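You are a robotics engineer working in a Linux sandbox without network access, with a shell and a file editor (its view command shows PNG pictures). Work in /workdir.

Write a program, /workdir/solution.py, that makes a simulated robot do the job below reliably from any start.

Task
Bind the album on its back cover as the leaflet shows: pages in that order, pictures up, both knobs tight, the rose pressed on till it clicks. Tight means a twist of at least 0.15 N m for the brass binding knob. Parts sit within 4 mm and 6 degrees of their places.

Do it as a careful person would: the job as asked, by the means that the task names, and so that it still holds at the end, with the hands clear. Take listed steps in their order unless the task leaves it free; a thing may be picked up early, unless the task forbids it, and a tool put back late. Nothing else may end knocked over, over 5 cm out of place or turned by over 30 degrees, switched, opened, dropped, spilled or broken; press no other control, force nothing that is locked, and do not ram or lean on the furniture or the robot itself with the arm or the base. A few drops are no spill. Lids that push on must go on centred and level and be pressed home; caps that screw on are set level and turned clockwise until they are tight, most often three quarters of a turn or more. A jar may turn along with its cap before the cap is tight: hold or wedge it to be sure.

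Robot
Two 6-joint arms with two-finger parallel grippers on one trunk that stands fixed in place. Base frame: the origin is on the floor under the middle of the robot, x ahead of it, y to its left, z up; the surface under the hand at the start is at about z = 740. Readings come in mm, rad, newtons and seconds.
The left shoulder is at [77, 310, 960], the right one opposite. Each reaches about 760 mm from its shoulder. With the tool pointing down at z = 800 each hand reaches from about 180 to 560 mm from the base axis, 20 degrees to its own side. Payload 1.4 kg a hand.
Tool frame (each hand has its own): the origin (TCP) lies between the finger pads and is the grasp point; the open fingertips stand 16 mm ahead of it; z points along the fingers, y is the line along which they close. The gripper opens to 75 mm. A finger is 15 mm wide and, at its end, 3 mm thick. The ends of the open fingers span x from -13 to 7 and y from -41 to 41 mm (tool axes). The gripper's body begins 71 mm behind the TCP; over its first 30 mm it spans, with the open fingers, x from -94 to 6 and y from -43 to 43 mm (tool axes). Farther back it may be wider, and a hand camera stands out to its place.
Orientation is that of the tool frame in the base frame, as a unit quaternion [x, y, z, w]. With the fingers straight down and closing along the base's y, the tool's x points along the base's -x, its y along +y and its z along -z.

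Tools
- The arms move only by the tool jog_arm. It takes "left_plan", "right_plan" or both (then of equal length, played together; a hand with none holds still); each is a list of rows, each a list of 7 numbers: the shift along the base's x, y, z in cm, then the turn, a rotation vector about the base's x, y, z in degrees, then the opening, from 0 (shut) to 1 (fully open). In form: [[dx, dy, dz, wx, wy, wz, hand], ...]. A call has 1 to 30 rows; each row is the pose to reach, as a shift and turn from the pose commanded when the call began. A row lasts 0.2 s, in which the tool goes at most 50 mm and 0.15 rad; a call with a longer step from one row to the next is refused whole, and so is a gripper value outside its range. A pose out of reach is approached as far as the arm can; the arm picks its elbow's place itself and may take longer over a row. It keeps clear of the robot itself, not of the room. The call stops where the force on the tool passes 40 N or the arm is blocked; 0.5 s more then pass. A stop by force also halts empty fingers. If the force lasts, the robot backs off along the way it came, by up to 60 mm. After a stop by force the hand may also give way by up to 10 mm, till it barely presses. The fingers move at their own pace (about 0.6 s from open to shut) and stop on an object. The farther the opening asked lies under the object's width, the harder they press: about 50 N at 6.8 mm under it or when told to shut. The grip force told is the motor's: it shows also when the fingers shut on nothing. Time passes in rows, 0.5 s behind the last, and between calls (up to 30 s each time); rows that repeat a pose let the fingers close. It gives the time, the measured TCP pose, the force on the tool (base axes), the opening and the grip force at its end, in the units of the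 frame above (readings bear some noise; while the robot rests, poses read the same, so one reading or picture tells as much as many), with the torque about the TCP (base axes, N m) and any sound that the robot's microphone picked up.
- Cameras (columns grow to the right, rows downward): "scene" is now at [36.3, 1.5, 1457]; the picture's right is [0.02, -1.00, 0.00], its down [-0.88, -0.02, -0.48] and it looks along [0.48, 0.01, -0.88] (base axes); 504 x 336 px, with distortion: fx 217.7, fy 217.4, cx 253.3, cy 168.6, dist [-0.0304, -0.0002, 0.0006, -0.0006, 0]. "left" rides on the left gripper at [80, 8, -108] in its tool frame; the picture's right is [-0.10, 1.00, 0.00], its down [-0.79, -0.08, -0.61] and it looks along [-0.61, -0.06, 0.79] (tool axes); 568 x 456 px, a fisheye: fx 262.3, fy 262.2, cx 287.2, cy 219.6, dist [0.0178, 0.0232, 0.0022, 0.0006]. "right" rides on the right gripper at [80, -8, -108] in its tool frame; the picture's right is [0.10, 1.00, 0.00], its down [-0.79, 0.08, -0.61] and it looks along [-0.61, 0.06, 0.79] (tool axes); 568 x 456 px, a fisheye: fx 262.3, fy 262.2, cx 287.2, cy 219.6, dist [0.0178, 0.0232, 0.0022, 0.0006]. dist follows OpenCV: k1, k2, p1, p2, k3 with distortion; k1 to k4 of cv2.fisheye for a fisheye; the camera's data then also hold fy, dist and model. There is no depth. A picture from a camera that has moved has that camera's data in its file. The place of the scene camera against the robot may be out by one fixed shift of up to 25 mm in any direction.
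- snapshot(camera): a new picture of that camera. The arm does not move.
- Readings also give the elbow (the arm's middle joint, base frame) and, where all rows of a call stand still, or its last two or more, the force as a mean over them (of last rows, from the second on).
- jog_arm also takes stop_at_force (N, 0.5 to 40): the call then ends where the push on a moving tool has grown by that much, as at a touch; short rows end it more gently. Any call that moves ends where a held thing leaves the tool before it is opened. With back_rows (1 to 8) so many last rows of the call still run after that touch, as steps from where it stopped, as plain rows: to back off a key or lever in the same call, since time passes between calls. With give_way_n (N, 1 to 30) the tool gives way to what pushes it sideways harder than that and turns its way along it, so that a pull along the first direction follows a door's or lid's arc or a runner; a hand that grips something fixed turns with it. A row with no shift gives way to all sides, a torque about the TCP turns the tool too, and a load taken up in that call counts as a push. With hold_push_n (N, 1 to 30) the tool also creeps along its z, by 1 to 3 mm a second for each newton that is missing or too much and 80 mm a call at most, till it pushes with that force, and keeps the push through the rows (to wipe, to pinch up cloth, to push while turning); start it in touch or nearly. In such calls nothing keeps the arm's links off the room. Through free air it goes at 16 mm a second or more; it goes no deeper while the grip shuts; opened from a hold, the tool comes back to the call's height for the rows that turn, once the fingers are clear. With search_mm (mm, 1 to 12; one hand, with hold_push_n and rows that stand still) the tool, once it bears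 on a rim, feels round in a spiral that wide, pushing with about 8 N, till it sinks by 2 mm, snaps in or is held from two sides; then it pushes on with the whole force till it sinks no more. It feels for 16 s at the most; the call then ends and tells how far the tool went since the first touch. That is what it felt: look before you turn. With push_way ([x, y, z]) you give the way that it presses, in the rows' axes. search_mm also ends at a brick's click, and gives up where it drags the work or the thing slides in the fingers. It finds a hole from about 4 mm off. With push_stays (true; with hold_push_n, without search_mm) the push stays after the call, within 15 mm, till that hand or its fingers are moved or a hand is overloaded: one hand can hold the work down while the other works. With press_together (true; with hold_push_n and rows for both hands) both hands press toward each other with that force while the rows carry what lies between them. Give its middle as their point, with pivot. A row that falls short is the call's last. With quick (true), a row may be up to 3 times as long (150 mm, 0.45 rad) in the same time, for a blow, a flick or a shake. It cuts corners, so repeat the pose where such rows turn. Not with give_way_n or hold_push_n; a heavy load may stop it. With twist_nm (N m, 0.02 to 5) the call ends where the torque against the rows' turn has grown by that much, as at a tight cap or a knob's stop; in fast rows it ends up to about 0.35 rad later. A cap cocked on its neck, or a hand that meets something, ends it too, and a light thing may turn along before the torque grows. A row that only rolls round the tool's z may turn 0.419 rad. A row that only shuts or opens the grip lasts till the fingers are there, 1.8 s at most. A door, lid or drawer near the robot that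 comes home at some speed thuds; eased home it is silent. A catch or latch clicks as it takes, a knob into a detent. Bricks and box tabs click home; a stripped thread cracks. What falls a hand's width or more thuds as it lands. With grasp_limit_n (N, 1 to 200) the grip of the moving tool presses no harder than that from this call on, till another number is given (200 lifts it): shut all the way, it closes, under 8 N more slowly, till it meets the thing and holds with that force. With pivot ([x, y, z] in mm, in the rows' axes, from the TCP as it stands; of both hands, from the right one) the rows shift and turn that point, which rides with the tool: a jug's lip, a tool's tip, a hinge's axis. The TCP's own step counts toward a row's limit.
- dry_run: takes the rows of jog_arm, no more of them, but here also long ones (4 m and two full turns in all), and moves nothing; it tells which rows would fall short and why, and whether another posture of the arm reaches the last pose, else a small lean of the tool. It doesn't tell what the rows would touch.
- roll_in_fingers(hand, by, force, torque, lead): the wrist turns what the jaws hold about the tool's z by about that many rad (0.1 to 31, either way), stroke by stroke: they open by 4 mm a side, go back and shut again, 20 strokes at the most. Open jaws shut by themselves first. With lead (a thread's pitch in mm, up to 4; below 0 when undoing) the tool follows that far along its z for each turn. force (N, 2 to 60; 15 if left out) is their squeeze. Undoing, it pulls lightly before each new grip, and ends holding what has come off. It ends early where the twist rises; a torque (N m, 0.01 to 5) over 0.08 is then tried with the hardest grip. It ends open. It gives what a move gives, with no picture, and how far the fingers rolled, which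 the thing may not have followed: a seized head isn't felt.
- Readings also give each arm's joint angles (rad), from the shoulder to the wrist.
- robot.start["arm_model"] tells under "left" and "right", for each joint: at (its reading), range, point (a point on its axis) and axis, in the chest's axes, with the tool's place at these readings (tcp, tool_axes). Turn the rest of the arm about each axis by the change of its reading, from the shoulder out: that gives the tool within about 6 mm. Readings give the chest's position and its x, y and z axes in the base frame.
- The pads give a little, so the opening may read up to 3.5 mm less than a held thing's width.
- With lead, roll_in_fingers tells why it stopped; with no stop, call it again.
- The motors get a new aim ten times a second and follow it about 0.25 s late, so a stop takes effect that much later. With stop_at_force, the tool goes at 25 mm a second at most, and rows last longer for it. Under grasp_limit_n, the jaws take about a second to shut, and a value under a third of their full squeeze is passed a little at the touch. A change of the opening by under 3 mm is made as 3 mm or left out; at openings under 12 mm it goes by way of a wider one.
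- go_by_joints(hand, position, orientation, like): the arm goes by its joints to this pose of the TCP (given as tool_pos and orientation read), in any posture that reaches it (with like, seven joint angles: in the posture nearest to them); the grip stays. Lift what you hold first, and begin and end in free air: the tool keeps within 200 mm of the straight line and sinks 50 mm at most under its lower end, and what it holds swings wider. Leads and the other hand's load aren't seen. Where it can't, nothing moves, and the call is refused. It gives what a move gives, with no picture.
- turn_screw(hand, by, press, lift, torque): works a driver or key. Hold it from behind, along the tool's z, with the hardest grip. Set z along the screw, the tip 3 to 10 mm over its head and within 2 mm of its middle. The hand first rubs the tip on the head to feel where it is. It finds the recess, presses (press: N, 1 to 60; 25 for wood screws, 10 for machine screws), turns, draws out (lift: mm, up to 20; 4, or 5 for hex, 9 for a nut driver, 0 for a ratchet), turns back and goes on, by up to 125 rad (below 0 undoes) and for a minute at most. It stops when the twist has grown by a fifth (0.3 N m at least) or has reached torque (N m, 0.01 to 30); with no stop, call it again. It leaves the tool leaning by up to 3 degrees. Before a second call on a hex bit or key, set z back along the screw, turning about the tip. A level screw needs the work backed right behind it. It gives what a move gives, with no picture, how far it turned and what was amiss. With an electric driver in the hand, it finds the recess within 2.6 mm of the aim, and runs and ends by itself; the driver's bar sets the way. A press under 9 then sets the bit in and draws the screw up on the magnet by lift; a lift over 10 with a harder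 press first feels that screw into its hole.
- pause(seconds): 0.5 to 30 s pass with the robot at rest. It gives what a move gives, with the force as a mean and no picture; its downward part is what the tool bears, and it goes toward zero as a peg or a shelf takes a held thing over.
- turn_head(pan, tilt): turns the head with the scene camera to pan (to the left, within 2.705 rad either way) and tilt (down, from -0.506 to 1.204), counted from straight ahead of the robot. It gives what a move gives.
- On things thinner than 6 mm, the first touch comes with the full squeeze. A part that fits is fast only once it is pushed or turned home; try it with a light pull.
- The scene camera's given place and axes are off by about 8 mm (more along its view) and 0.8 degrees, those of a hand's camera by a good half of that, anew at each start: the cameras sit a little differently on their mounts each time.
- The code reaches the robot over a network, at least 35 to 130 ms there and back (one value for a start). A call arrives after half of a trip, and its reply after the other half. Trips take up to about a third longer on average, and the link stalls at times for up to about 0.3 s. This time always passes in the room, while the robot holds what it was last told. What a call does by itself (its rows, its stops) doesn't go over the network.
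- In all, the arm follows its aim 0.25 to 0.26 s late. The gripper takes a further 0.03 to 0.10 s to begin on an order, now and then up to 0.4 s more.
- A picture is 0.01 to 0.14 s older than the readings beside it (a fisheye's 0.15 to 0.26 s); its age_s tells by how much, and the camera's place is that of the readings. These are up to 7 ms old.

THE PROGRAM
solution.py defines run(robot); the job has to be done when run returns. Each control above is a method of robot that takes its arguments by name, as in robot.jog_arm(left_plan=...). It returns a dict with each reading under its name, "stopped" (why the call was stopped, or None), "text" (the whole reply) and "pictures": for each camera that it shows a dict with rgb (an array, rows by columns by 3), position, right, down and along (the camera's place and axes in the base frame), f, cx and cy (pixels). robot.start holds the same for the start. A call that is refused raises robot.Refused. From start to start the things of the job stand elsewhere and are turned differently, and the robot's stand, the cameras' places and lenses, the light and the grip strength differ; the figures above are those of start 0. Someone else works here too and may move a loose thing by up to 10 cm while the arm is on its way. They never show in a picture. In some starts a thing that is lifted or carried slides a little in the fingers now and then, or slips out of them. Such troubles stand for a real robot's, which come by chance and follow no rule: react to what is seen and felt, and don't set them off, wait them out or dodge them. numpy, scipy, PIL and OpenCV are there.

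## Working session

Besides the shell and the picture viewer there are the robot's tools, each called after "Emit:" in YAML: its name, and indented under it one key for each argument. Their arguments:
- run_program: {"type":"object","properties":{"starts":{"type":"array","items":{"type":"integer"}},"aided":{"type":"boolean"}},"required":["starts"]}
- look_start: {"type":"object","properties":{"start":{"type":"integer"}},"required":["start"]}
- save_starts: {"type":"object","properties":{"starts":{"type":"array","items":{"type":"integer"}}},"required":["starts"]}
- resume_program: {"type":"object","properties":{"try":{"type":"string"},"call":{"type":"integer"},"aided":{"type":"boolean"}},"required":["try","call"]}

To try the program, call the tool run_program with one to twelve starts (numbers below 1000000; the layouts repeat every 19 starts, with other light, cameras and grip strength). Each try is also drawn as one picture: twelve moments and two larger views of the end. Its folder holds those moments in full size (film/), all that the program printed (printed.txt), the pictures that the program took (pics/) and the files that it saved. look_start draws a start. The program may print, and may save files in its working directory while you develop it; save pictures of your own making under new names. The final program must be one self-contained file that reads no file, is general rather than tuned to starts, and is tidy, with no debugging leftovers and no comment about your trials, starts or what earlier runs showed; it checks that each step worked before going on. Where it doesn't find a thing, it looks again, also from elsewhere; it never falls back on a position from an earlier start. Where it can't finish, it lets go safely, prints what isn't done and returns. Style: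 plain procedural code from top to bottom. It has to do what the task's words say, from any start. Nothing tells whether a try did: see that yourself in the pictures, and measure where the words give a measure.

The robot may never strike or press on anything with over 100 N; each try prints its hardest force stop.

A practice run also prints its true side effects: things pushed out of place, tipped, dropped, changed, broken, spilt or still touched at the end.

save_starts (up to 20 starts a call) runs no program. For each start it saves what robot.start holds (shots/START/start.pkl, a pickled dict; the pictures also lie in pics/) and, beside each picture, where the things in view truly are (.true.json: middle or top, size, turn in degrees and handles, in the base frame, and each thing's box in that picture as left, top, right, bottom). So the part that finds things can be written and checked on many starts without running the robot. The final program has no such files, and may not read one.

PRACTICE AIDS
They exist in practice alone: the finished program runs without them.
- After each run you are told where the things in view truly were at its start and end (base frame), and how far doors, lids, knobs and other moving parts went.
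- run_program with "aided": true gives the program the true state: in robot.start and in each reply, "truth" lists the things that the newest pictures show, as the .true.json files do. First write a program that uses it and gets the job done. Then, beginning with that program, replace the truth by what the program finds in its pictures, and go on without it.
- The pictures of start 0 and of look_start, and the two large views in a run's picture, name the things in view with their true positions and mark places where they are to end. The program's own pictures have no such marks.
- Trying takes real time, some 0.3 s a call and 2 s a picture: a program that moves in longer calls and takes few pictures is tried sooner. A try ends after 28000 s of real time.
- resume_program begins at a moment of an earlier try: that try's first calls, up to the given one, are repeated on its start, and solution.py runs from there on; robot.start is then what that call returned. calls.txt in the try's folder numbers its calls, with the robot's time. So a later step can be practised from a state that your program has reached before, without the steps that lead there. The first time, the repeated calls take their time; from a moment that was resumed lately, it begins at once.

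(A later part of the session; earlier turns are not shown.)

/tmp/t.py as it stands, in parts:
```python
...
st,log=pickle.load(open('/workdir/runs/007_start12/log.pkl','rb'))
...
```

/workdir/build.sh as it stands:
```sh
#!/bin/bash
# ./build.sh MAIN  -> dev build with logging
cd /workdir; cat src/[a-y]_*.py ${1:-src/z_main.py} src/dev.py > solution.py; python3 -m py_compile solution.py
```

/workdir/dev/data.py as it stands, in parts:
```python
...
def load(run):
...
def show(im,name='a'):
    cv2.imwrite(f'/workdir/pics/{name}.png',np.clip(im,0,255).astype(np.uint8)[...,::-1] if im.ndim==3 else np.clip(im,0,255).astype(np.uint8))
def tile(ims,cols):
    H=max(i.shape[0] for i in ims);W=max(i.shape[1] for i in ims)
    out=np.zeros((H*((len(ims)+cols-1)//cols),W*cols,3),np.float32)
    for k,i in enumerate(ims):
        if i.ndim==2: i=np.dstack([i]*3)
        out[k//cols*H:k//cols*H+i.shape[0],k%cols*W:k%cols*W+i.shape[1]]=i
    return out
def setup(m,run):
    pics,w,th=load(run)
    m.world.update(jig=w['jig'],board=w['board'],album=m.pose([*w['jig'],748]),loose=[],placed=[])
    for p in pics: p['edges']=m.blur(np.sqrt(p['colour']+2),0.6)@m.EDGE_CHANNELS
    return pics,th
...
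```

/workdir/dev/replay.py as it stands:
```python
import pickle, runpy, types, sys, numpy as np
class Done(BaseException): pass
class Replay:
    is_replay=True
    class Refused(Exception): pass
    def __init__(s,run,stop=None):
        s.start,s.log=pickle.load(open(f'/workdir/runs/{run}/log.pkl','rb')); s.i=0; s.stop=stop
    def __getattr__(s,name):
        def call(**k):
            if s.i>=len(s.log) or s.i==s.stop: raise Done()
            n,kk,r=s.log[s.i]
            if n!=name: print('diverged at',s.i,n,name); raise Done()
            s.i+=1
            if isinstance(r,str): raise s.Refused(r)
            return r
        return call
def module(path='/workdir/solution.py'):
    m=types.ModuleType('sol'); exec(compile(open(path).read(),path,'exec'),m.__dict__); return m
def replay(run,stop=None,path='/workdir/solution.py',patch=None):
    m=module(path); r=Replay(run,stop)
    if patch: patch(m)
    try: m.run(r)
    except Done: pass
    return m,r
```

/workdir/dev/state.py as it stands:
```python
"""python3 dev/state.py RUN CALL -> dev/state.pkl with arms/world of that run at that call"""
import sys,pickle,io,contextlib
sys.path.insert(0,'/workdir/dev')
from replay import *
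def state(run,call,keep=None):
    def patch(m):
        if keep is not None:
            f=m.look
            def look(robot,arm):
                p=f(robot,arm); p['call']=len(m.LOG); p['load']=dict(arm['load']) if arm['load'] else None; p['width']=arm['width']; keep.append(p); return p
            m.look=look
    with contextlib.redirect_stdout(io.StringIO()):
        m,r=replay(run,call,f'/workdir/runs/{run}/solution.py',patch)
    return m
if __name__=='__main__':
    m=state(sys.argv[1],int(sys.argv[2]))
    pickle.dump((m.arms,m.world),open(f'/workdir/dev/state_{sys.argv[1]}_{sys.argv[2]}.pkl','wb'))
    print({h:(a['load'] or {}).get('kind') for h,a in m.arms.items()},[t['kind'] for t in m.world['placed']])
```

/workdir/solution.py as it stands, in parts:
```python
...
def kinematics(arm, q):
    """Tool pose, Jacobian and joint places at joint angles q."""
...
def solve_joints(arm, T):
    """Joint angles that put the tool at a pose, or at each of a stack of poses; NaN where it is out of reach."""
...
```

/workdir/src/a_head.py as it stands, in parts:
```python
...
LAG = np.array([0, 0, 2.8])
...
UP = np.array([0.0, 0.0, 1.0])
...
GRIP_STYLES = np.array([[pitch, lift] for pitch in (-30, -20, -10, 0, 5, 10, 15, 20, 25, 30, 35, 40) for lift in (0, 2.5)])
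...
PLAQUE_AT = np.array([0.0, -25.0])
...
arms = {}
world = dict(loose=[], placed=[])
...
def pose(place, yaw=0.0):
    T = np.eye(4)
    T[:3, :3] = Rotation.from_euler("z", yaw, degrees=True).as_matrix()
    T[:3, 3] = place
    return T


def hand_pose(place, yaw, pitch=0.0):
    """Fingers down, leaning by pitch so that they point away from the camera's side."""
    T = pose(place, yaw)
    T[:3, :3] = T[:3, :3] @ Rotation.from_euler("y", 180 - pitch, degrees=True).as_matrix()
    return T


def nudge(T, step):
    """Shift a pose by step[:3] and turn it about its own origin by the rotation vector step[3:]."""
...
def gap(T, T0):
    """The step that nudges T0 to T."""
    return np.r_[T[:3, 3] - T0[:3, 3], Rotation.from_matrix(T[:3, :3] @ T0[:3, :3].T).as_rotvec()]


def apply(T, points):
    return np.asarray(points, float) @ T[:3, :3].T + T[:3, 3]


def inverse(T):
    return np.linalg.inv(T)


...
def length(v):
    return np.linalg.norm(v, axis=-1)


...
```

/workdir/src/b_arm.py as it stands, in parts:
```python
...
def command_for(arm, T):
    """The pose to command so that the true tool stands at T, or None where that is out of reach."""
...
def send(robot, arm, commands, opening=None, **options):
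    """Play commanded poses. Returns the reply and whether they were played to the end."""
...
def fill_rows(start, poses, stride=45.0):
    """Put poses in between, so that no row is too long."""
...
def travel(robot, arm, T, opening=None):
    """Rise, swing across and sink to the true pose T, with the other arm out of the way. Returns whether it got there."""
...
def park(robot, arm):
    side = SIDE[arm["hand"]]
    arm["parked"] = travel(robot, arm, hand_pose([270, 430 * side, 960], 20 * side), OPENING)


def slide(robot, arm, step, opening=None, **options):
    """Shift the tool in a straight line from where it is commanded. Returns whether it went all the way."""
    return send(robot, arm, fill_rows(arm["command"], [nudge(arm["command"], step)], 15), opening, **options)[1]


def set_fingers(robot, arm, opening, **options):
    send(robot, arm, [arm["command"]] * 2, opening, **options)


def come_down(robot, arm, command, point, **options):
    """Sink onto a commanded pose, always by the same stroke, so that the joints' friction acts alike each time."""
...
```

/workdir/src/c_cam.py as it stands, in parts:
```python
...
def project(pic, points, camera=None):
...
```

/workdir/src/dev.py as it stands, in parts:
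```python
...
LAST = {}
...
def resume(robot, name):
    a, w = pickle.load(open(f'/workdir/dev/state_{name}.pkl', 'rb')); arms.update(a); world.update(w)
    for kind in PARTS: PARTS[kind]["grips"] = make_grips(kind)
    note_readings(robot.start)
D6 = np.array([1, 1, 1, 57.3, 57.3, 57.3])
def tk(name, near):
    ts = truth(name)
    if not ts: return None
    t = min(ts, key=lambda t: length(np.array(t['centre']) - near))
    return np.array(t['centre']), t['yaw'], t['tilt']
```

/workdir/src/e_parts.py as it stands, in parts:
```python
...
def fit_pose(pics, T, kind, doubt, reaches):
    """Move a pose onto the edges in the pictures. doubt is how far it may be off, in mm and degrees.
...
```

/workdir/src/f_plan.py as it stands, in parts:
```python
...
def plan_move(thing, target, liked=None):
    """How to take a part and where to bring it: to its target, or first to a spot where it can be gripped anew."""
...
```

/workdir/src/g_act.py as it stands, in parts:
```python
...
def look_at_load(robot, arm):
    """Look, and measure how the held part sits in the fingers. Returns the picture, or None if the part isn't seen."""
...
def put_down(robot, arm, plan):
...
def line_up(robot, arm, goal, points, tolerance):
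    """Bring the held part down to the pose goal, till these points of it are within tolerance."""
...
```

```bash
cd /workdir; python3 - <<'E'
import pickle,numpy as np
from scipy.spatial.transform import Rotation as R
for run in ('021_start11','022_start11'):
    s,L=pickle.load(open(f'/workdir/runs/{run}/log.pkl','rb'))
    for i,(n,k,r) in enumerate(L[:16 if '021' in run else 8]):
        if n=='jog_arm':
            ex=[ln[:150] for ln in r['text'].split('\n') if not ln.startswith(('left_','right_','t:','chest','head'))]
            print(i,np.round(k['left_plan'][-1],2),r['left_tool_pos'],r['left_joint angles'][-1],ex)
E
```

```text
0 [0. 0. 0. 0. 0. 0. 0.] [472.5, 212.8, 810.7] -1.778 ["left joints allow a turn about the tool's z of: [0.175, -4.014]"]
1 [ 0.02 -0.01  0.   -0.    0.   -3.    0.  ] [472.7, 213.0, 810.6] -1.829 ["left joints allow a turn about the tool's z of: [0.175, -4.014]"]
3 [ 0.02 -0.01  0.    0.    0.   -3.    0.  ] [472.6, 212.5, 810.6] -1.881 ["left joints allow a turn about the tool's z of: [0.0, -4.189]"]
4 [ 0.02 -0.01  0.   -0.   -0.   -3.    0.  ] [472.7, 212.8, 810.5] -1.929 ["left joints allow a turn about the tool's z of: [0.0, -4.189]"]
6 [ 0.02 -0.01  0.    0.    0.   -3.    0.  ] [472.6, 212.5, 810.4] -1.981 ["left joints allow a turn about the tool's z of: [0.0, -4.189]"]
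7 [ 0.02 -0.01  0.   -0.   -0.   -3.    0.  ] [472.8, 211.7, 810.5] -1.998 ['left hand out of reach, approached as far as the arm can: row 3 (row 3: joint 6 at its end (1 is at the shoulder); short by 3.0 mm and 0.035 rad)', "left joints allow a turn about the tool's z of: [0.0, -4.189]"]
9 [  0.02   0.05   0.05   0.08   0.36 -10.67   0.  ] [472.8, 211.6, 810.6] -2.0 ['left hand out of reach, approached as far as the arm can: row 1 (row 1: joint 6 at its end (1 is at the shoulder); short by 2.0 mm and 0.087 rad)', "left joints allow a turn about the tool's z of: [0.0, -4.189]"]
10 [  0.04   0.04   0.04  -0.05   0.44 -15.51   0.  ] [473.0, 211.2, 810.6] -2.004 ['left hand out of reach, approached as far as the arm can: row 1 (row 1: joint 6 at its end (1 is at the shoulder); short by 1.0 mm and 0.14 rad)', "left joints allow a turn about the tool's z of: [0.0, -4.189]"]
11 [  0.05   0.06   0.04  -0.41   0.58 -20.15   0.  ] [472.9, 211.2, 810.6] -2.004 ['left hand out of reach, approached as far as the arm can: row 1 (row 1: joint 6 at its end (1 is at the shoulder); short by 2.0 mm and 0.122 rad)', "left joints allow a turn about the tool's z of: [0.0, -4.189]"]
13 [0.   0.   0.   0.   0.   0.   0.48] [470.4, 207.2, 810.4] -2.04 ["left joints allow a turn about the tool's z of: [0.0, -4.189]"]
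14 [0.   0.   4.   0.   0.   0.   0.48] [468.3, 206.3, 846.1] -2.046 ["left joints allow a turn about the tool's z of: [0.0, -4.189]"]
0 [-7.2000e-01  5.0000e-02 -1.7700e+00  1.8100e+00  6.9700e+00 -1.7644e+02
  4.8000e-01] [461.8, 204.8, 835.1] 1.021 ["left joints allow a turn about the tool's z of: [3.142, -0.873]"]
1 [ 0.    0.   -0.35 -0.    0.    0.    0.48] [463.2, 204.7, 833.9] 1.025 ["left joints allow a turn about the tool's z of: [3.142, -0.873]"]
3 [ 0.02  0.01 -2.32  0.08 -0.04  0.02  0.48] [465.5, 203.8, 809.9] 1.031 ["left joints allow a turn about the tool's z of: [3.142, -0.873]"]
5 [0. 0. 0. 0. 0. 0. 0.] [462.4, 205.1, 809.8] 1.028 ["left joints allow a turn about the tool's z of: [3.142, -0.873]"]
6 [ 0.01  0.01  0.01 -0.11  0.23 -2.95  0.  ] [461.9, 205.3, 809.8] 0.979 ["left joints allow a turn about the tool's z of: [3.142, -1.047]"]
```

```bash
cd /workdir
cat > dev/main_probe.py <<'E'
def run(robot):
    resume(robot, '014_start11_326')
    arm = arms['right']
    rose = [t for t in world['loose'] if t['kind'] == 'rose']
    print([(t['kind'], t['pose'][:3, 3]) for t in world['loose']], world['board'])
    P = np.r_[np.array([408, -200]) + world['board'] - [455, 150], 748]
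    for yaw, pitch, z, back in ((15, 5, 60, 0), (15, 5, 25, 0), (15, 20, 50, 0), (15, -25, 30, 30), (75, 5, 50, 0), (-45, 5, 50, 0), (15, 5, 50, -35), (15, 5, 50, 35)):
        T = hand_pose(P + [0, 0, z + 16], yaw, pitch)
        T[:3, 3] += T[:3, 0] * back
        if travel(robot, arm, T, 55):
            pic = look(robot, arm); print(pic['located'], project(pic, P + [0, 0, 10]))
    park(robot, arm)
    arm = arms['left']
    P = apply(world['album'], [0, -25, 49])
    for yaw, pitch, z in ((-20, 15, 40), (-20, 15, 15)):
        if travel(robot, arm, hand_pose(P + [0, 0, z + 16], yaw, pitch), 55):
            pic = look(robot, arm); print(pic['located'], project(pic, P))
E
./build.sh dev/main_probe.py
```

```text
(no output)
```

Emit:
resume_program:
  try: "014_start11"
  call: 326

```text
start 11: the program ran to its end; ended at 462 s after 21 calls; force stops 0; side effects: none; picture: runs/023_start11/film.png
truly, at the start (base frame, mm): red album page middle [545.0, -70.0, 753.0], turned -90.0 degrees; wooden spacer ring middle [335.0, 125.0, 752.0], turned -53.0 degrees; wooden spacer ring middle [394.0, 249.0, 752.0], turned 126.0 degrees; teal album page middle [395.0, 370.0, 753.0], turned -90.0 degrees; wooden spacer ring middle [349.0, 222.0, 752.0], turned 14.0 degrees; wooden spacer ring middle [367.0, 35.0, 752.0], turned 33.0 degrees; yellow album page middle [545.0, 370.0, 753.0], turned -90.0 degrees; wooden spacer ring middle [496.0, 35.0, 752.0], turned 91.0 degrees; wooden spacer ring middle [434.0, 257.0, 752.0], turned 111.0 degrees; purple front cover middle [395.0, -70.0, 757.0], turned -90.0 degrees; brass binding knob middle [406.0, 551.0, 754.0], turned 85.0 degrees; brass binding knob middle [487.0, 553.0, 754.0],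 turned -86.0 degrees; white cover rose middle [408.0, -200.0, 758.0], turned -83.0 degrees; album project board middle [455.0, 150.0, 746.0], turned -90.0 degrees; back cover middle [500.0, 150.0, 772.0], turned -90.0 degrees
truly, at the end (base frame, mm): red album page middle [501.0, 149.0, 757.0], turned -90.0 degrees; teal album page middle [501.0, 149.0, 768.0], turned -89.0 degrees; yellow album page middle [500.0, 151.0, 779.0], turned -90.0 degrees; purple front cover middle [500.0, 150.0, 793.0], turned -90.0 degrees; white cover rose middle [408.0, -200.0, 758.0], turned -83.0 degrees; back cover middle [500.0, 150.0, 772.0], turned -89.0 degrees; album project board middle [455.0, 150.0, 746.0], turned -90.0 degrees; album leaflet middle [771.0, 147.0, 873.0], turned -89.0 degrees
[('knob', array([416.2 , 550.08, 748.  ])), ('knob', array([497.5 , 552.36, 748.  ])), ('rose', array([ 419.28, -201.68,  748.  ]))] [466. 149.]
True [288.44 147.45]
True [290.16 173.19]
True [293.59 135.1 ]
True [283.37 240.97]
True [297.02 159.41]
True [286.67 161.03]
True [300.28 100.38]
True [287.85 197.92]
True [284.56 161.27]
True [285.28 185.5 ]
```

```bash
cd /workdir; python3 - <<'E'
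import sys; sys.path.insert(0,'dev')
from data import *
s,L=pickle.load(open('runs/023_start11/log.pkl','rb'))
c=[(288,147),(290,173),(294,135),(283,241),(297,159),(287,161),(300,100),(288,198),(285,161),(285,185)]
ims=[]
for (n,k,r),(u,v) in zip([l for l in L if l[0]=='snapshot'],c):
    im=r['pictures'][k['camera']]['rgb'].astype(np.float32)[v-48:v+48,u-48:u+48]
    im=cv2.resize(im,None,fx=3.2,fy=3.2,interpolation=cv2.INTER_CUBIC)
    ims.append(255*(np.clip(im,0,255)/np.percentile(im,99.5))**0.8)
show(tile(ims,4))
E
```

```text
(no output)
```

View /workdir/pics/a.png

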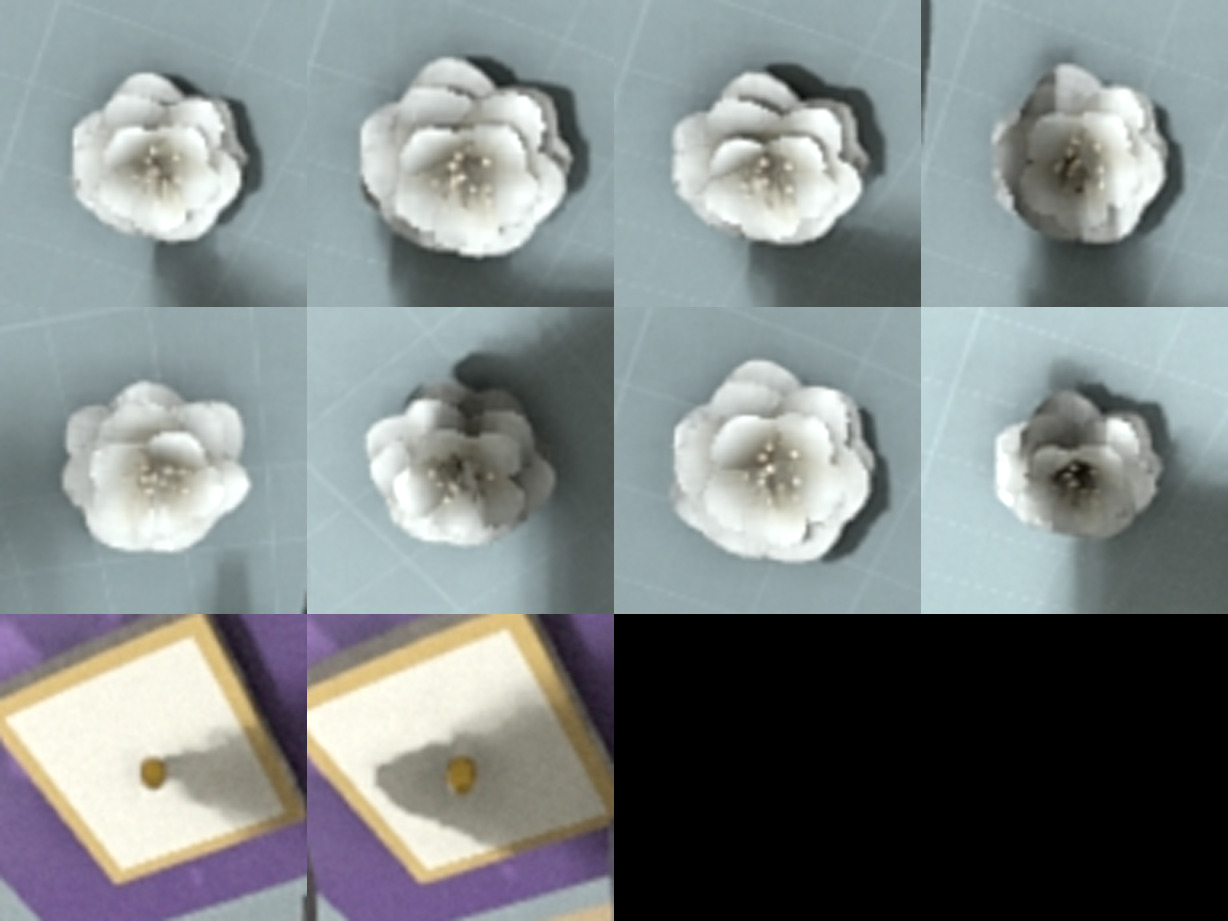

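```bash
cd /workdir; cat > dev/t30.py <<'E'
from data import *
m=module()
ims=[]
for run in ('007_start5','007_start18'):
    pics,th=setup(m,run)
    t=[x for x in th if 'rose' in x['name']][0]; print(t, m.world['board'])
    n=0
    for i,p in enumerate(pics):
        d=t['centre']-p['pose'][:3,3]
        u,v=np.round(m.project(p,t['centre'])).astype(int)
        if m.length(d)<290 and 40<u<528 and 40<v<416 and p['free'][v,u] and n<6:
            n+=1; print(run,i,d,p['located'])
            im=cv2.resize(p['colour'][v-40:v+40,u-40:u+40],None,fx=3,fy=3,interpolation=cv2.INTER_CUBIC)
            ims.append(255*(np.clip(im,0,255)/np.percentile(im,99.5))**0.8)
show(tile(ims,5))
E
cd dev; python3 t30.py
```

```text
{'name': 'white cover rose', 'centre': array([ 469.5, -338.5,  752. ]), 'size': [35.0, 35.0, 20.0], 'yaw': -163.0, 'tilt': 45, 'foot_top_z': [729.0, 775.0], 'box': [147, 197, 163, 218]} [356.5  96.5]
007_start5 18 [ 155.98  -46.59 -227.3 ] True
007_start5 20 [  35.17 -112.8  -163.1 ] True
007_start5 23 [  63.43   -2.37 -162.76] True
007_start5 24 [  19.58   57.32 -162.98] True
007_start5 25 [  26.23  -64.33 -163.48] True
{'name': 'white cover rose', 'centre': array([ 532., -425.,  752.]), 'size': [35.0, 35.0, 20.0], 'yaw': -125.0, 'tilt': 45, 'foot_top_z': [729.0, 775.0], 'box': [127, 225, 142, 245]} [408.  10.]
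007_start18 18 [  92.03 -131.97 -146.98] True
007_start18 21 [ 111.25  -17.17 -145.71] True
007_start18 22 [  47.72   69.65 -157.36] True
007_start18 23 [  20.89  -64.42 -161.72] True
```

View /workdir/pics/a.png

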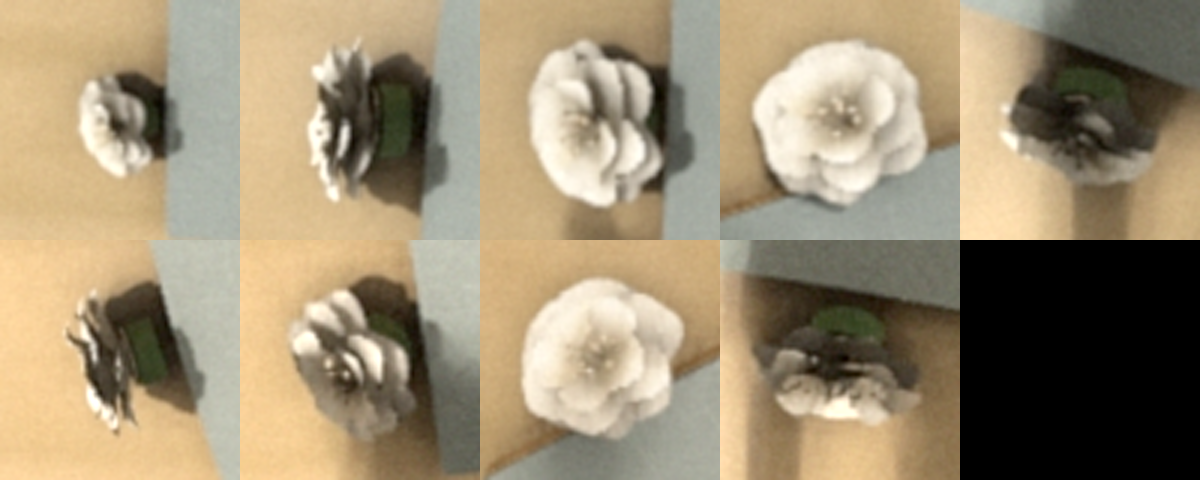

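```bash
cd /workdir; cat > dev/main_probe.py <<'E'
def extra(r): return [ln[:200] for ln in r['text'].split('\n') if not ln.startswith(('left_', 'right_', 't:', 'chest', 'head', 'left joints', 'right joints'))]
def run(robot):
    resume(robot, '014_start11_326')
    shift = np.r_[world['album'][:2, 3] - [500, 150], 0]
    thing = [t for t in world['loose'] if t['kind'] == 'rose'][0]
    thing['pose'] = pose(np.array([408, -200, 748]) + shift)
    target = world['album'] @ pose([*PLAQUE_AT, 49])
    plan = plan_move(thing, target); arm = plan['arm']
    print(arm['hand'], GRIP_STYLES[plan['key'][2]], plan['cost'], plan['relay'])
    tool = thing['pose'] @ plan['grip']
    travel(robot, arm, nudge(tool, 40 * UP), 55); look(robot, arm)
    come_down(robot, arm, command_for(arm, nudge(tool, 6 * UP - LAG)), [0, 0, 16])
    pic = look(robot, arm)
    slide(robot, arm, gap(nudge(tool, 6 * UP), pic['tool']) - np.r_[6 * UP, 0, 0, 0])
    set_fingers(robot, arm, 0)
    pic = look(robot, arm)
    print('shut', gap(pic['tool'], tool) * D6, arm['width'], tk('rose', tool[:3, 3]))
    T, share = fit_pose([pic], thing['pose'], 'rose', [2, 2, 0.02, 0.02, 0.02, 3], (5, 3, 2, 2))
    print(T[:3, 3] - shift, share)
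    thing['in_hand'] = inverse(pic['tool']) @ T; arm['load'] = thing
    slide(robot, arm, 20 * UP)
    look_at_load(robot, arm); print(thing['pose'][:3, 3] - shift, tk('rose', tool[:3, 3]), arm['width'])
    if plan['relay']: 
        put_down(robot, arm, plan); return
    goal = plan['goal']
    line_up(robot, arm, nudge(goal, 9 * UP), np.zeros((1, 3)), 0.6)
    print('stud', target[:3, 3] - shift, tk('front', target[:3, 3]))
    c0 = arm['command']
    for off in ((3, 0), (-3, 0), (2, 0), (-2, 0), (0, 2), (0, -2), (0, 0)):
        c = nudge(c0, [*off, 0])
        come_down(robot, arm, c, [0, 0, 16])
        slide(robot, arm, -10 * UP)
        look_at_load(robot, arm)
        print(off, thing['pose'][:3, 3] - goal[:3, 3], arm['force'], tk('rose', goal[:3, 3]))
        slide(robot, arm, 15 * UP)
E
./build.sh dev/main_probe.py
```

```text
(no output)
```

Emit:
resume_program:
  try: "014_start11"
  call: 326
  aided: true

```text
start 11: the program ran to its end; ended at 480 s after 49 calls; force stops 0; side effects: album rose is still touched; picture: runs/024_start11/film.png
truly, at the start (base frame, mm): red album page middle [545.0, -70.0, 753.0], turned -90.0 degrees; wooden spacer ring middle [335.0, 125.0, 752.0], turned -53.0 degrees; wooden spacer ring middle [394.0, 249.0, 752.0], turned 126.0 degrees; teal album page middle [395.0, 370.0, 753.0], turned -90.0 degrees; wooden spacer ring middle [349.0, 222.0, 752.0], turned 14.0 degrees; wooden spacer ring middle [367.0, 35.0, 752.0], turned 33.0 degrees; yellow album page middle [545.0, 370.0, 753.0], turned -90.0 degrees; wooden spacer ring middle [496.0, 35.0, 752.0], turned 91.0 degrees; wooden spacer ring middle [434.0, 257.0, 752.0], turned 111.0 degrees; purple front cover middle [395.0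, -70.0, 757.0], turned -90.0 degrees; brass binding knob middle [406.0, 551.0, 754.0], turned 85.0 degrees; brass binding knob middle [487.0, 553.0, 754.0], turned -86.0 degrees; white cover rose middle [408.0, -200.0, 758.0], turned -83.0 degrees; album project board middle [455.0, 150.0, 746.0], turned -90.0 degrees; back cover middle [500.0, 150.0, 772.0], turned -90.0 degrees
truly, at the end (base frame, mm): red album page middle [501.0, 150.0, 757.0], turned -90.0 degrees; teal album page middle [501.0, 149.0, 768.0], turned -89.0 degrees; yellow album page middle [500.0, 151.0, 779.0], turned -89.0 degrees; purple front cover middle [498.0, 150.0, 793.0], turned -90.0 degrees; brass binding knob middle [406.0, 551.0, 754.0], turned 85.0 degrees; brass binding knob middle [487.0, 553.0, 754.0], turned -86.0 degrees; white cover rose middle [497.0, 124.0, 813.0], turned -37.0 degrees; back cover middle [500.0, 150.0, 772.0], turned -89.0 degrees; album project board middle [455.0, 150.0, 746.0], turned -90.0 degrees; album leaflet middle [771.0, 147.0, 873.0], turned -89.0 degrees
right [35.  0.] 6.149795320375196 False
shut [ 0.8  -0.07 -0.27 -0.03 -0.25 -0.11] 34.1 (array([ 408., -200.,  758.]), -83.0, 0)
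[ 410.26 -201.37  748.  ] 0.4838709677419355
[ 406.7  -200.54  761.94] (array([ 403., -201.,  772.]), -83.0, 1) 34.1
stud [500.32 125.01 796.97] (array([500., 150., 793.]), -90.0, 0)
(3, 0) [ 2.75 -0.32  0.57] [-1.7 -1.4  0.5] (array([500., 125., 807.]), -37.0, 0)
(-3, 0) [-1.47  1.75  5.3 ] [1.8 0.3 3. ] (array([496., 127., 812.]), -37.0, 1)
(2, 0) [2.32 0.51 0.34] [-1.6 -1.   1.2] (array([500., 126., 807.]), -37.0, 0)
(-2, 0) [-0.17 -1.02  5.11] [-0.3 -1.2  0.2] (array([497., 124., 812.]), -37.0, 0)
(0, 2) [2.24 4.6  5.33] [1.4 0.3 2.2] (array([500., 129., 812.]), -37.0, 1)
(0, -2) [ 0.73 -0.62  1.58] [ 0.5 -0.3 -0.9] (array([498., 124., 808.]), -37.0, 0)
(0, 0) [ 1.52 -0.46  0.52] [1.8 1.3 0.6] (array([499., 125., 807.]), -37.0, 0)
```

```bash
cd /workdir
python3 dev/state.py 024_start11 49; tail -1 runs/024_start11/calls.txt; cat > dev/main_probe.py <<'E'
def extra(r): return [ln[:200] for ln in r['text'].split('\n') if not ln.startswith(('left_', 'right_', 't:', 'chest', 'head', 'left joints', 'right joints'))]
def run(robot):
    resume(robot, '024_start11_49')
    arm = arms['right']; thing = arm['load']
    goal = world['album'] @ pose([*PLAQUE_AT, 49])
    c = nudge(arm['command'], -5 * UP)
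    come_down(robot, arm, c, [0, 0, 16])
    slide(robot, arm, -11 * UP)
    look_at_load(robot, arm); print(thing['pose'][:3, 3] - goal[:3, 3], arm['force'], tk('rose', goal[:3, 3]))
    for f in (4, 10, 16, 22, 28):
        r, ok = send(robot, arm, [arm['command']] * 10, hold_push_n=f, push_way=[0, 0, -1], push_stays=True)
        print(f, ok, arm['force'], arm['moment'], gap(arm['read'], arm['command']) * D6, extra(r), set(r) - set(robot.start))
        pic = look(robot, arm); print('    ', tk('rose', goal[:3, 3]), tk('front', goal[:3, 3]), tk('back', goal[:3, 3]), gap(pic['tool'] @ thing['in_hand'], goal)[:5] * D6[:5])
    set_fingers(robot, arm, 55); print(arm['force'], gap(arm['read'], arm['command']) * D6)
    slide(robot, arm, 40 * UP)
    look(robot, arm)
E
./build.sh dev/main_probe.py
```

```text
{'left': None, 'right': 'rose'} ['red page', 'ring', 'ring', 'teal page', 'ring', 'ring', 'yellow page', 'ring', 'ring', 'front cover']
375 479.5 s jog_arm
```

Emit:
resume_program:
  try: "024_start11"
  call: 375
  aided: true

```text
start 11: the program ran to its end; ended at 496 s after 16 calls; force stops 1, the hardest at 44 N; side effects: none; picture: runs/025_start11/film.png
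truly, at the start (base frame, mm): red album page middle [545.0, -70.0, 753.0], turned -90.0 degrees; wooden spacer ring middle [335.0, 125.0, 752.0], turned -53.0 degrees; wooden spacer ring middle [394.0, 249.0, 752.0], turned 126.0 degrees; teal album page middle [395.0, 370.0, 753.0], turned -90.0 degrees; wooden spacer ring middle [349.0, 222.0, 752.0], turned 14.0 degrees; wooden spacer ring middle [367.0, 35.0, 752.0], turned 33.0 degrees; yellow album page middle [545.0, 370.0, 753.0], turned -90.0 degrees; wooden spacer ring middle [496.0, 35.0, 752.0], turned 91.0 degrees; wooden spacer ring middle [434.0, 257.0, 752.0], turned 111.0 degrees; purple front cover middle [395.0, -70.0, 757.0], turned -90.0 degrees; brass binding knob middle [406.0, 551.0, 754.0], turned 85.0 degrees; brass binding knob middle [487.0, 553.0, 754.0], turned -86.0 degrees; white cover rose middle [408.0, -200.0, 758.0], turned -83.0 degrees; album project board middle [455.0, 150.0, 746.0], turned -90.0 degrees; back cover middle [500.0, 150.0, 772.0], turned -90.0 degrees
truly, at the end (base frame, mm): red album page middle [501.0, 149.0, 757.0], turned -90.0 degrees; wooden spacer ring middle [467.0, 213.0, 770.0], turned -171.0 degrees; teal album page middle [501.0, 149.0, 768.0], turned -90.0 degrees; yellow album page middle [500.0, 151.0, 779.0], turned -90.0 degrees; wooden spacer ring middle [467.0, 213.0, 781.0], turned 173.0 degrees; purple front cover middle [500.0, 150.0, 793.0], turned -90.0 degrees; brass binding knob middle [406.0, 551.0, 754.0], turned 85.0 degrees; brass binding knob middle [487.0, 553.0, 754.0], turned -86.0 degrees; white cover rose middle [374.0, -198.0, 758.0], turned -70.0 degrees; album project board middle [455.0, 150.0, 746.0], turned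 -90.0 degrees; back cover middle [500.0, 150.0, 772.0], turned -90.0 degrees
[ 1.52 -0.46  0.52] [-3.  -1.4  7. ] (array([ 373., -198.,  758.]), -70.0, 0)
4 True [-1.82 -0.68  5.35] [0.03 0.06 0.03] [ -90.05 -321.14  -52.92   -1.31   -0.53  -45.8 ] [] {'left_mean force', 'right_still pressing with', 'right_mean force'}
     (array([ 373., -198.,  758.]), -70.0, 0) (array([500., 150., 793.]), -90.0, 0) (array([500., 150., 772.]), -89.0, 0) [ -92.67 -325.    -52.84   -0.56    0.33]
10 True [-4.89 -1.07 10.72] [ 0.02  0.04 -0.01] [ -89.95 -321.44  -53.32   -1.2    -0.73  -45.91] [] {'left_mean force', 'right_still pressing with', 'right_mean force'}
     (array([ 373., -198.,  758.]), -70.0, 0) (array([500., 150., 793.]), -90.0, 0) (array([500., 150., 772.]), -89.0, 0) [ -92.66 -325.01  -52.84   -0.57    0.08]
16 True [-8.08 -1.46 16.62] [ 0.02  0.1  -0.01] [ -89.75 -321.64  -53.72   -1.42   -1.09  -46.01] [] {'left_mean force', 'right_still pressing with', 'right_mean force'}
     (array([ 373., -198.,  758.]), -70.0, 0) (array([500., 150., 793.]), -90.0, 0) (array([500., 150., 772.]), -89.0, 0) [ -92.64 -325.03  -52.8    -0.84   -0.14]
22 True [-11.3   -1.85  22.53] [ 0.01  0.13 -0.05] [ -89.65 -321.64  -54.02   -1.55   -1.15  -45.93] [] {'left_mean force', 'right_still pressing with', 'right_mean force'}
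     (array([ 373., -198.,  758.]), -70.0, 0) (array([500., 150., 793.]), -90.0, 0) (array([500., 150., 772.]), -89.0, 0) [ -92.62 -325.04  -52.78   -1.11   -0.34]
28 True [-14.33  -1.9   28.06] [-0.02  0.16 -0.03] [ -89.35 -321.54  -54.52   -1.51   -1.25  -45.93] [] {'left_mean force', 'right_still pressing with', 'right_mean force'}
     (array([ 373., -198.,  758.]), -70.0, 0) (array([500., 150., 793.]), -90.0, 0) (array([500., 150., 772.]), -90.0, 0) [ -92.61 -325.06  -52.81   -1.16   -0.41]
[-14.38  -2.42  28.63] [0. 0. 0. 0. 0. 0.]
```

```bash
cd /workdir; python3 - <<'E'
import pickle,numpy as np
for run in ('024_start11','025_start11'):
    s,L=pickle.load(open(f'/workdir/runs/{run}/log.pkl','rb'))
    print(run,s['t'],s['right_tool_pos'],s['right_gripper_width'],s.get('stopped'))
    for i,(n,k,r) in list(enumerate(L))[:12 if '024' in run else 3]:
        if n=='jog_arm': print(i,r['t'],np.round(k.get('right_plan',k.get('left_plan'))[-1],1),r['right_tool_pos'],r['right_gripper_width'],r['stopped'])
E
sed -n 325,345p runs/025_start11/calls.txt; sed -n 325,345p runs/024_start11/calls.txt | head -14
```

```text
024_start11 421.9 [257.1, -428.3, 962.8] 75.0 None
0 426.0 [ 14.4  22.7 -15.2  -6.2 -35.6  19.4   0.7] [402.7, -198.5, 809.9] 55.0 None
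2 428.4 [ 0.   0.  -3.8 -0.2  0.1 -0.3  0.7] [404.8, -199.8, 771.7] 55.0 None
4 429.6 [-0.1  0.1 -0.5 -0.3 -0.1  0.1  0.7] [404.6, -198.9, 767.0] 55.0 None
5 430.9 [0. 0. 0. 0. 0. 0. 0.] [403.8, -198.7, 766.6] 34.1 None
7 432.3 [0. 0. 2. 0. 0. 0. 0.] [399.3, -200.0, 780.9] 34.1 None
9 437.3 [ 9.2 32.1  6.2  0.8 -0.  45.6  0. ] [493.9, 120.3, 849.4] 34.1 None
11 439.6 [ 0.  -0.  -1.9 -0.1  0.7  0.   0. ] [494.3, 121.6, 831.0] 34.1 None
025_start11 475.3 [397.5, -198.5, 770.9] 0.0 None
0 477.4 [ 0.   0.  -0.5  0.   0.   0.   0. ] [400.4, -197.8, 771.3] 0.0 None
1 478.2 [ 0.   0.  -1.1  0.   0.   0.   0. ] [401.6, -197.4, 762.6] 0.0 None
325 420.1 s jog_arm
326 421.9 s jog_arm
327 426.0 s jog_arm
328 426.1 s snapshot
329 428.4 s jog_arm
330 428.5 s snapshot
331 429.6 s jog_arm
332 430.9 s jog_arm
333 431.0 s snapshot
334 432.3 s jog_arm
335 432.4 s snapshot
336 433.3 s jog_arm
337 433.4 s snapshot
338 435.6 s jog_arm
339 435.8 s snapshot
340 437.9 s jog_arm
341 438.1 s snapshot
342 440.4 s jog_arm
343 440.5 s snapshot
344 442.7 s jog_arm
345 442.8 s snapshot
325 420.1 s jog_arm
326 421.9 s jog_arm
327 426.0 s jog_arm
328 426.1 s snapshot
329 428.4 s jog_arm
330 428.5 s snapshot
331 429.6 s jog_arm
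332 430.9 s jog_arm
333 431.0 s snapshot
334 432.3 s jog_arm
335 432.4 s snapshot
336 437.3 s jog_arm
337 437.4 s snapshot
338 439.6 s jog_arm
```

View /workdir/runs/025_start11/film.png

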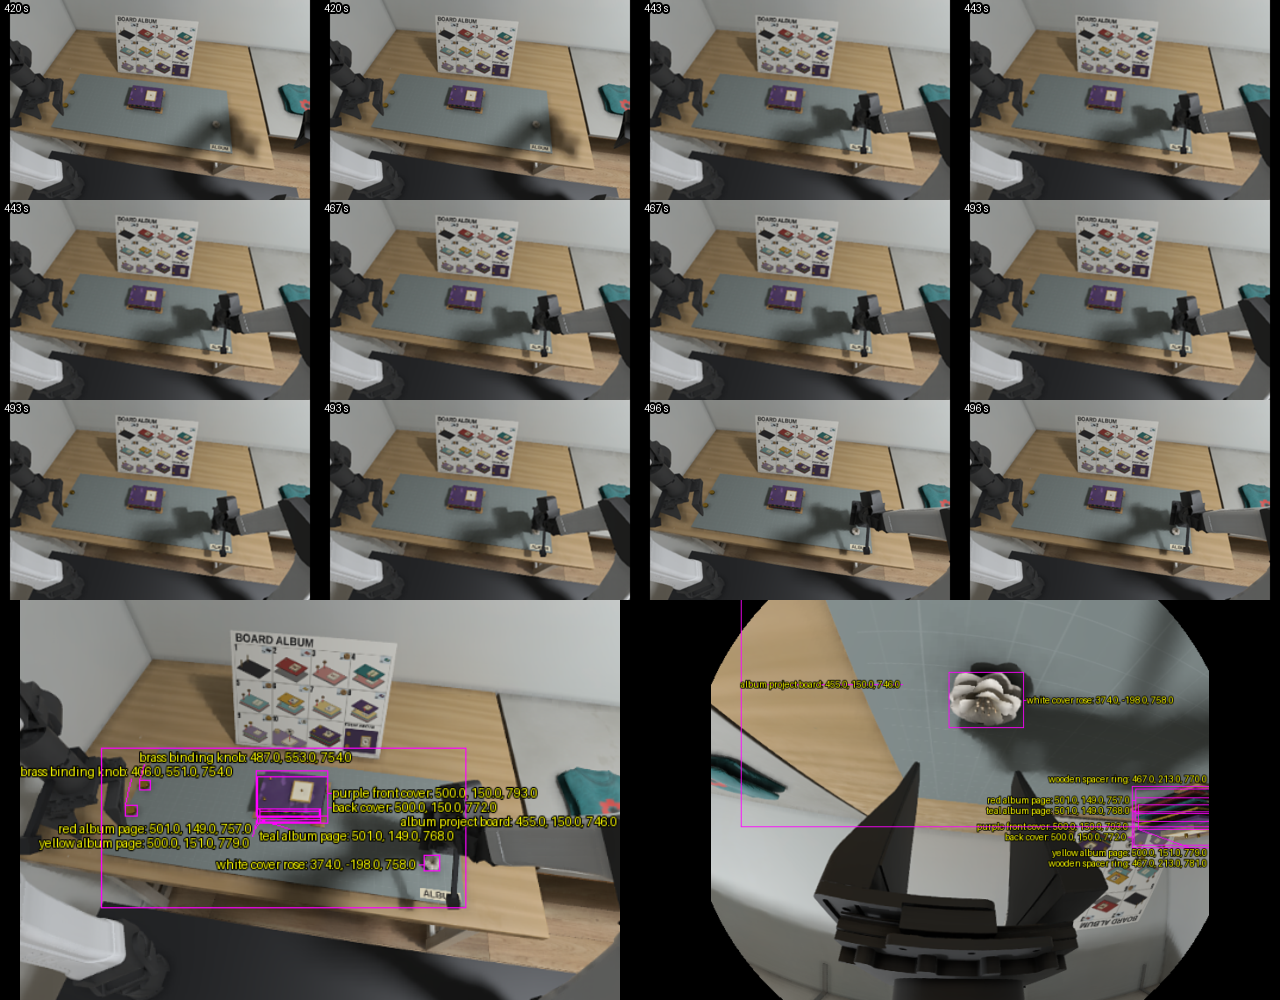

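```bash
cd /workdir
cat > dev/t31.py <<'E'
import sys,io,contextlib
from replay import *
np.set_printoptions(precision=2,suppress=True,linewidth=200)
rows=[]; trav=[]
for run in sys.argv[1:]:
    def patch(m):
        f=m.send
        def send(robot,arm,commands,opening=None,**o):
            r,ok=f(robot,arm,commands,opening,**o)
            if ok and not o:
                qc,qr=m.solve_joints(arm,arm['command']),m.solve_joints(arm,arm['read'])
                J=m.kinematics(arm,qr)[1].copy(); J[:3]/=1000
                rows.append(np.r_[qc-qr,-J.T@np.r_[arm['force'],arm['moment']]])
            return r,ok
        m.send=send
        g=m.travel
        def travel(robot,arm,T,opening=None):
            ok=g(robot,arm,T,opening)
            trav.append(m.gap(arm['read'],arm['command'])*m.D6); return ok
        m.travel=travel
    with contextlib.redirect_stdout(io.StringIO()): replay(run,None,f'/workdir/runs/{run}/solution.py',patch)
R=np.array(rows); R=R[~np.isnan(R).any(1)]; print(len(R))
for j in range(6):
    x,y=R[:,j],R[:,6+j]; A=np.c_[x,np.ones(len(x))]; c=np.linalg.lstsq(A,y,rcond=None)[0]; c2=np.linalg.lstsq(np.c_[y,np.ones(len(x))],x,rcond=None)[0]
    print(j,'k %.1f .. %.1f  bias %.2f  sd dq %.4f sd tau %.2f res %.2f'%(c[0],1/c2[0],c[1],x.std(),y.std(),(y-A@c).std()))
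T=np.array(trav); print(T.mean(0),T.std(0),np.abs(T).max(0))
E
cd dev; python3 t31.py 014_start11 020_start11 024_start11
```

```text
245
0 k 12.2 .. 551.9  bias -0.01  sd dq 0.0027 sd tau 0.22 res 0.22
1 k 16.8 .. 289.8  bias 0.07  sd dq 0.0075 sd tau 0.52 res 0.51
2 k 16.3 .. 160.0  bias -0.02  sd dq 0.0092 sd tau 0.47 res 0.44
3 k -0.6 .. -2435.3  bias -0.03  sd dq 0.0075 sd tau 0.29 res 0.29
4 k -0.3 .. -1445.1  bias 0.01  sd dq 0.0038 sd tau 0.08 res 0.08
5 k 4.7 .. 10.4  bias 0.01  sd dq 0.0084 sd tau 0.06 res 0.04
[ 0.17 -0.31  1.17 -0.07  0.01  0.  ] [1.7  1.46 2.82 0.26 0.31 0.24] [4.53 3.47 7.68 1.02 0.75 0.84]
```

```bash
cd /workdir; python3 - <<'E'
import pickle,numpy as np,glob,collections,re
c=collections.Counter()
for f in sorted(glob.glob('/workdir/runs/0[12]*/log.pkl')):
    s,L=pickle.load(open(f,'rb'))
    for i,(n,k,r) in enumerate(L):
        if isinstance(r,str): continue
        for ln in r['text'].split('\n'):
            if not ln.startswith(('left_','right_','t:','chest','head','left joints','right joints')):
                c[re.sub(r'[-\d.]+','#',ln)[:130]]+=1
for k,v in c.most_common(30): print(v,k)
E
```

```text
413 taken
8 the left tool went since the first touch: [#, #, #]
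4 left hand out of reach, approached as far as the arm can: row # (row #: joint # at its end (# is at the shoulder); short by # mm a
3 stopped in row # (left hand): it sank and bears again, or is held from two sides; the commanded pose is now the measured one
2 stopped in row # (left hand): the held thing left the tool; the commanded pose is now the measured one
2 stopped in row # (left hand): the torque grew by the amount asked; the commanded pose is now the measured one
2 stops so far: #, the hardest at # N
1 stopped in row # (right hand): the force on the tool changed by as much as was asked; the commanded pose now lies on the row's lin
1 stopped in row # (right hand): the force on the tool passed its limit at # N (the readings are from after the stop); the commanded
```

```bash
cd /workdir; cat > dev/main_probe.py <<'E'
def extra(r): return [ln[:200] for ln in r['text'].split('\n') if not ln.startswith(('left_', 'right_', 't:', 'chest', 'head', 'left joints', 'right joints'))]
STIFF = np.array([80, 80, 80, 10, 10, 10.])
def run(robot):
    resume(robot, '014_start11_326')
    shift = np.r_[world['album'][:2, 3] - [500, 150], 0]
    thing = [t for t in world['loose'] if t['kind'] == 'rose'][0]
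    thing['pose'] = pose(np.array([408, -200, 748]) + shift)
    target = world['album'] @ pose([*PLAQUE_AT, 49])
    plan = plan_move(thing, target); arm = plan['arm']
    tool = thing['pose'] @ plan['grip']
    travel(robot, arm, nudge(tool, 40 * UP), 55); look(robot, arm)
    come_down(robot, arm, command_for(arm, nudge(tool, 6 * UP - LAG)), [0, 0, 16])
    pic = look(robot, arm)
    slide(robot, arm, gap(nudge(tool, 6 * UP), pic['tool']) - np.r_[6 * UP, 0, 0, 0])
    set_fingers(robot, arm, 0)
    pic = look(robot, arm)
    T = pose(tk('rose', tool[:3, 3])[0] + shift - 10 * UP)
    thing['in_hand'] = inverse(pic['tool']) @ T; arm['load'] = thing
    slide(robot, arm, 20 * UP)
    goal = plan['goal']
    travel(robot, arm, nudge(goal @ inverse(thing['in_hand']), 27 * UP)); look(robot, arm)
    c = command_for(arm, nudge(goal @ inverse(thing['in_hand']), 9 * UP - LAG))
    for k in range(4):
        come_down(robot, arm, c, [0, 0, 16]); pic = look(robot, arm)
        miss = gap(nudge(goal, 9 * UP), pic['tool'] @ thing['in_hand'])
        print(miss * D6, tk('rose', goal[:3, 3]), arm['width'])
        if length(miss[:2]) < 0.8: break
        c = nudge(c, miss / 1.3)
    slide(robot, arm, -11 * UP); pic = look(robot, arm)
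    print(gap(pic['tool'] @ thing['in_hand'], goal) * D6, tk('rose', goal[:3, 3]))
    c = arm['command']; q = solve_joints(arm, c); J = kinematics(arm, q)[1].copy(); J[:3] /= 1000
    for f in (0, 5, 10, 15, 20, 25, 30):
        dq = J.T @ np.r_[0, 0, -f, 0, 0, 0] / STIFF
        T = nudge(c, gap(kinematics(arm, q + dq)[0], kinematics(arm, q)[0]))
        r, ok = send(robot, arm, fill_rows(arm['command'], [T, T, T]))
        print(f, ok, arm['force'], arm['moment'], 'dq', (solve_joints(arm, T) - solve_joints(arm, arm['read'])) * 100, 'tau', -J.T @ np.r_[arm['force'], arm['moment']], extra(r))
        if f in (10, 20, 30):
            pic = look(robot, arm); print('    ', tk('rose', goal[:3, 3]), tk('front', goal[:3, 3]), gap(pic['tool'] @ thing['in_hand'], goal)[:5] * D6[:5], extra(LAST))
    send(robot, arm, fill_rows(arm['command'], [c]))
    slide(robot, arm, 7 * UP); look(robot, arm); print(arm['force'], tk('rose', goal[:3, 3]), tk('front', goal[:3, 3]))
    slide(robot, arm, -7 * UP)
    set_fingers(robot, arm, 55)
    slide(robot, arm, 40 * UP)
    look(robot, arm)
E
./build.sh dev/main_probe.py
```

```text
(no output)
```

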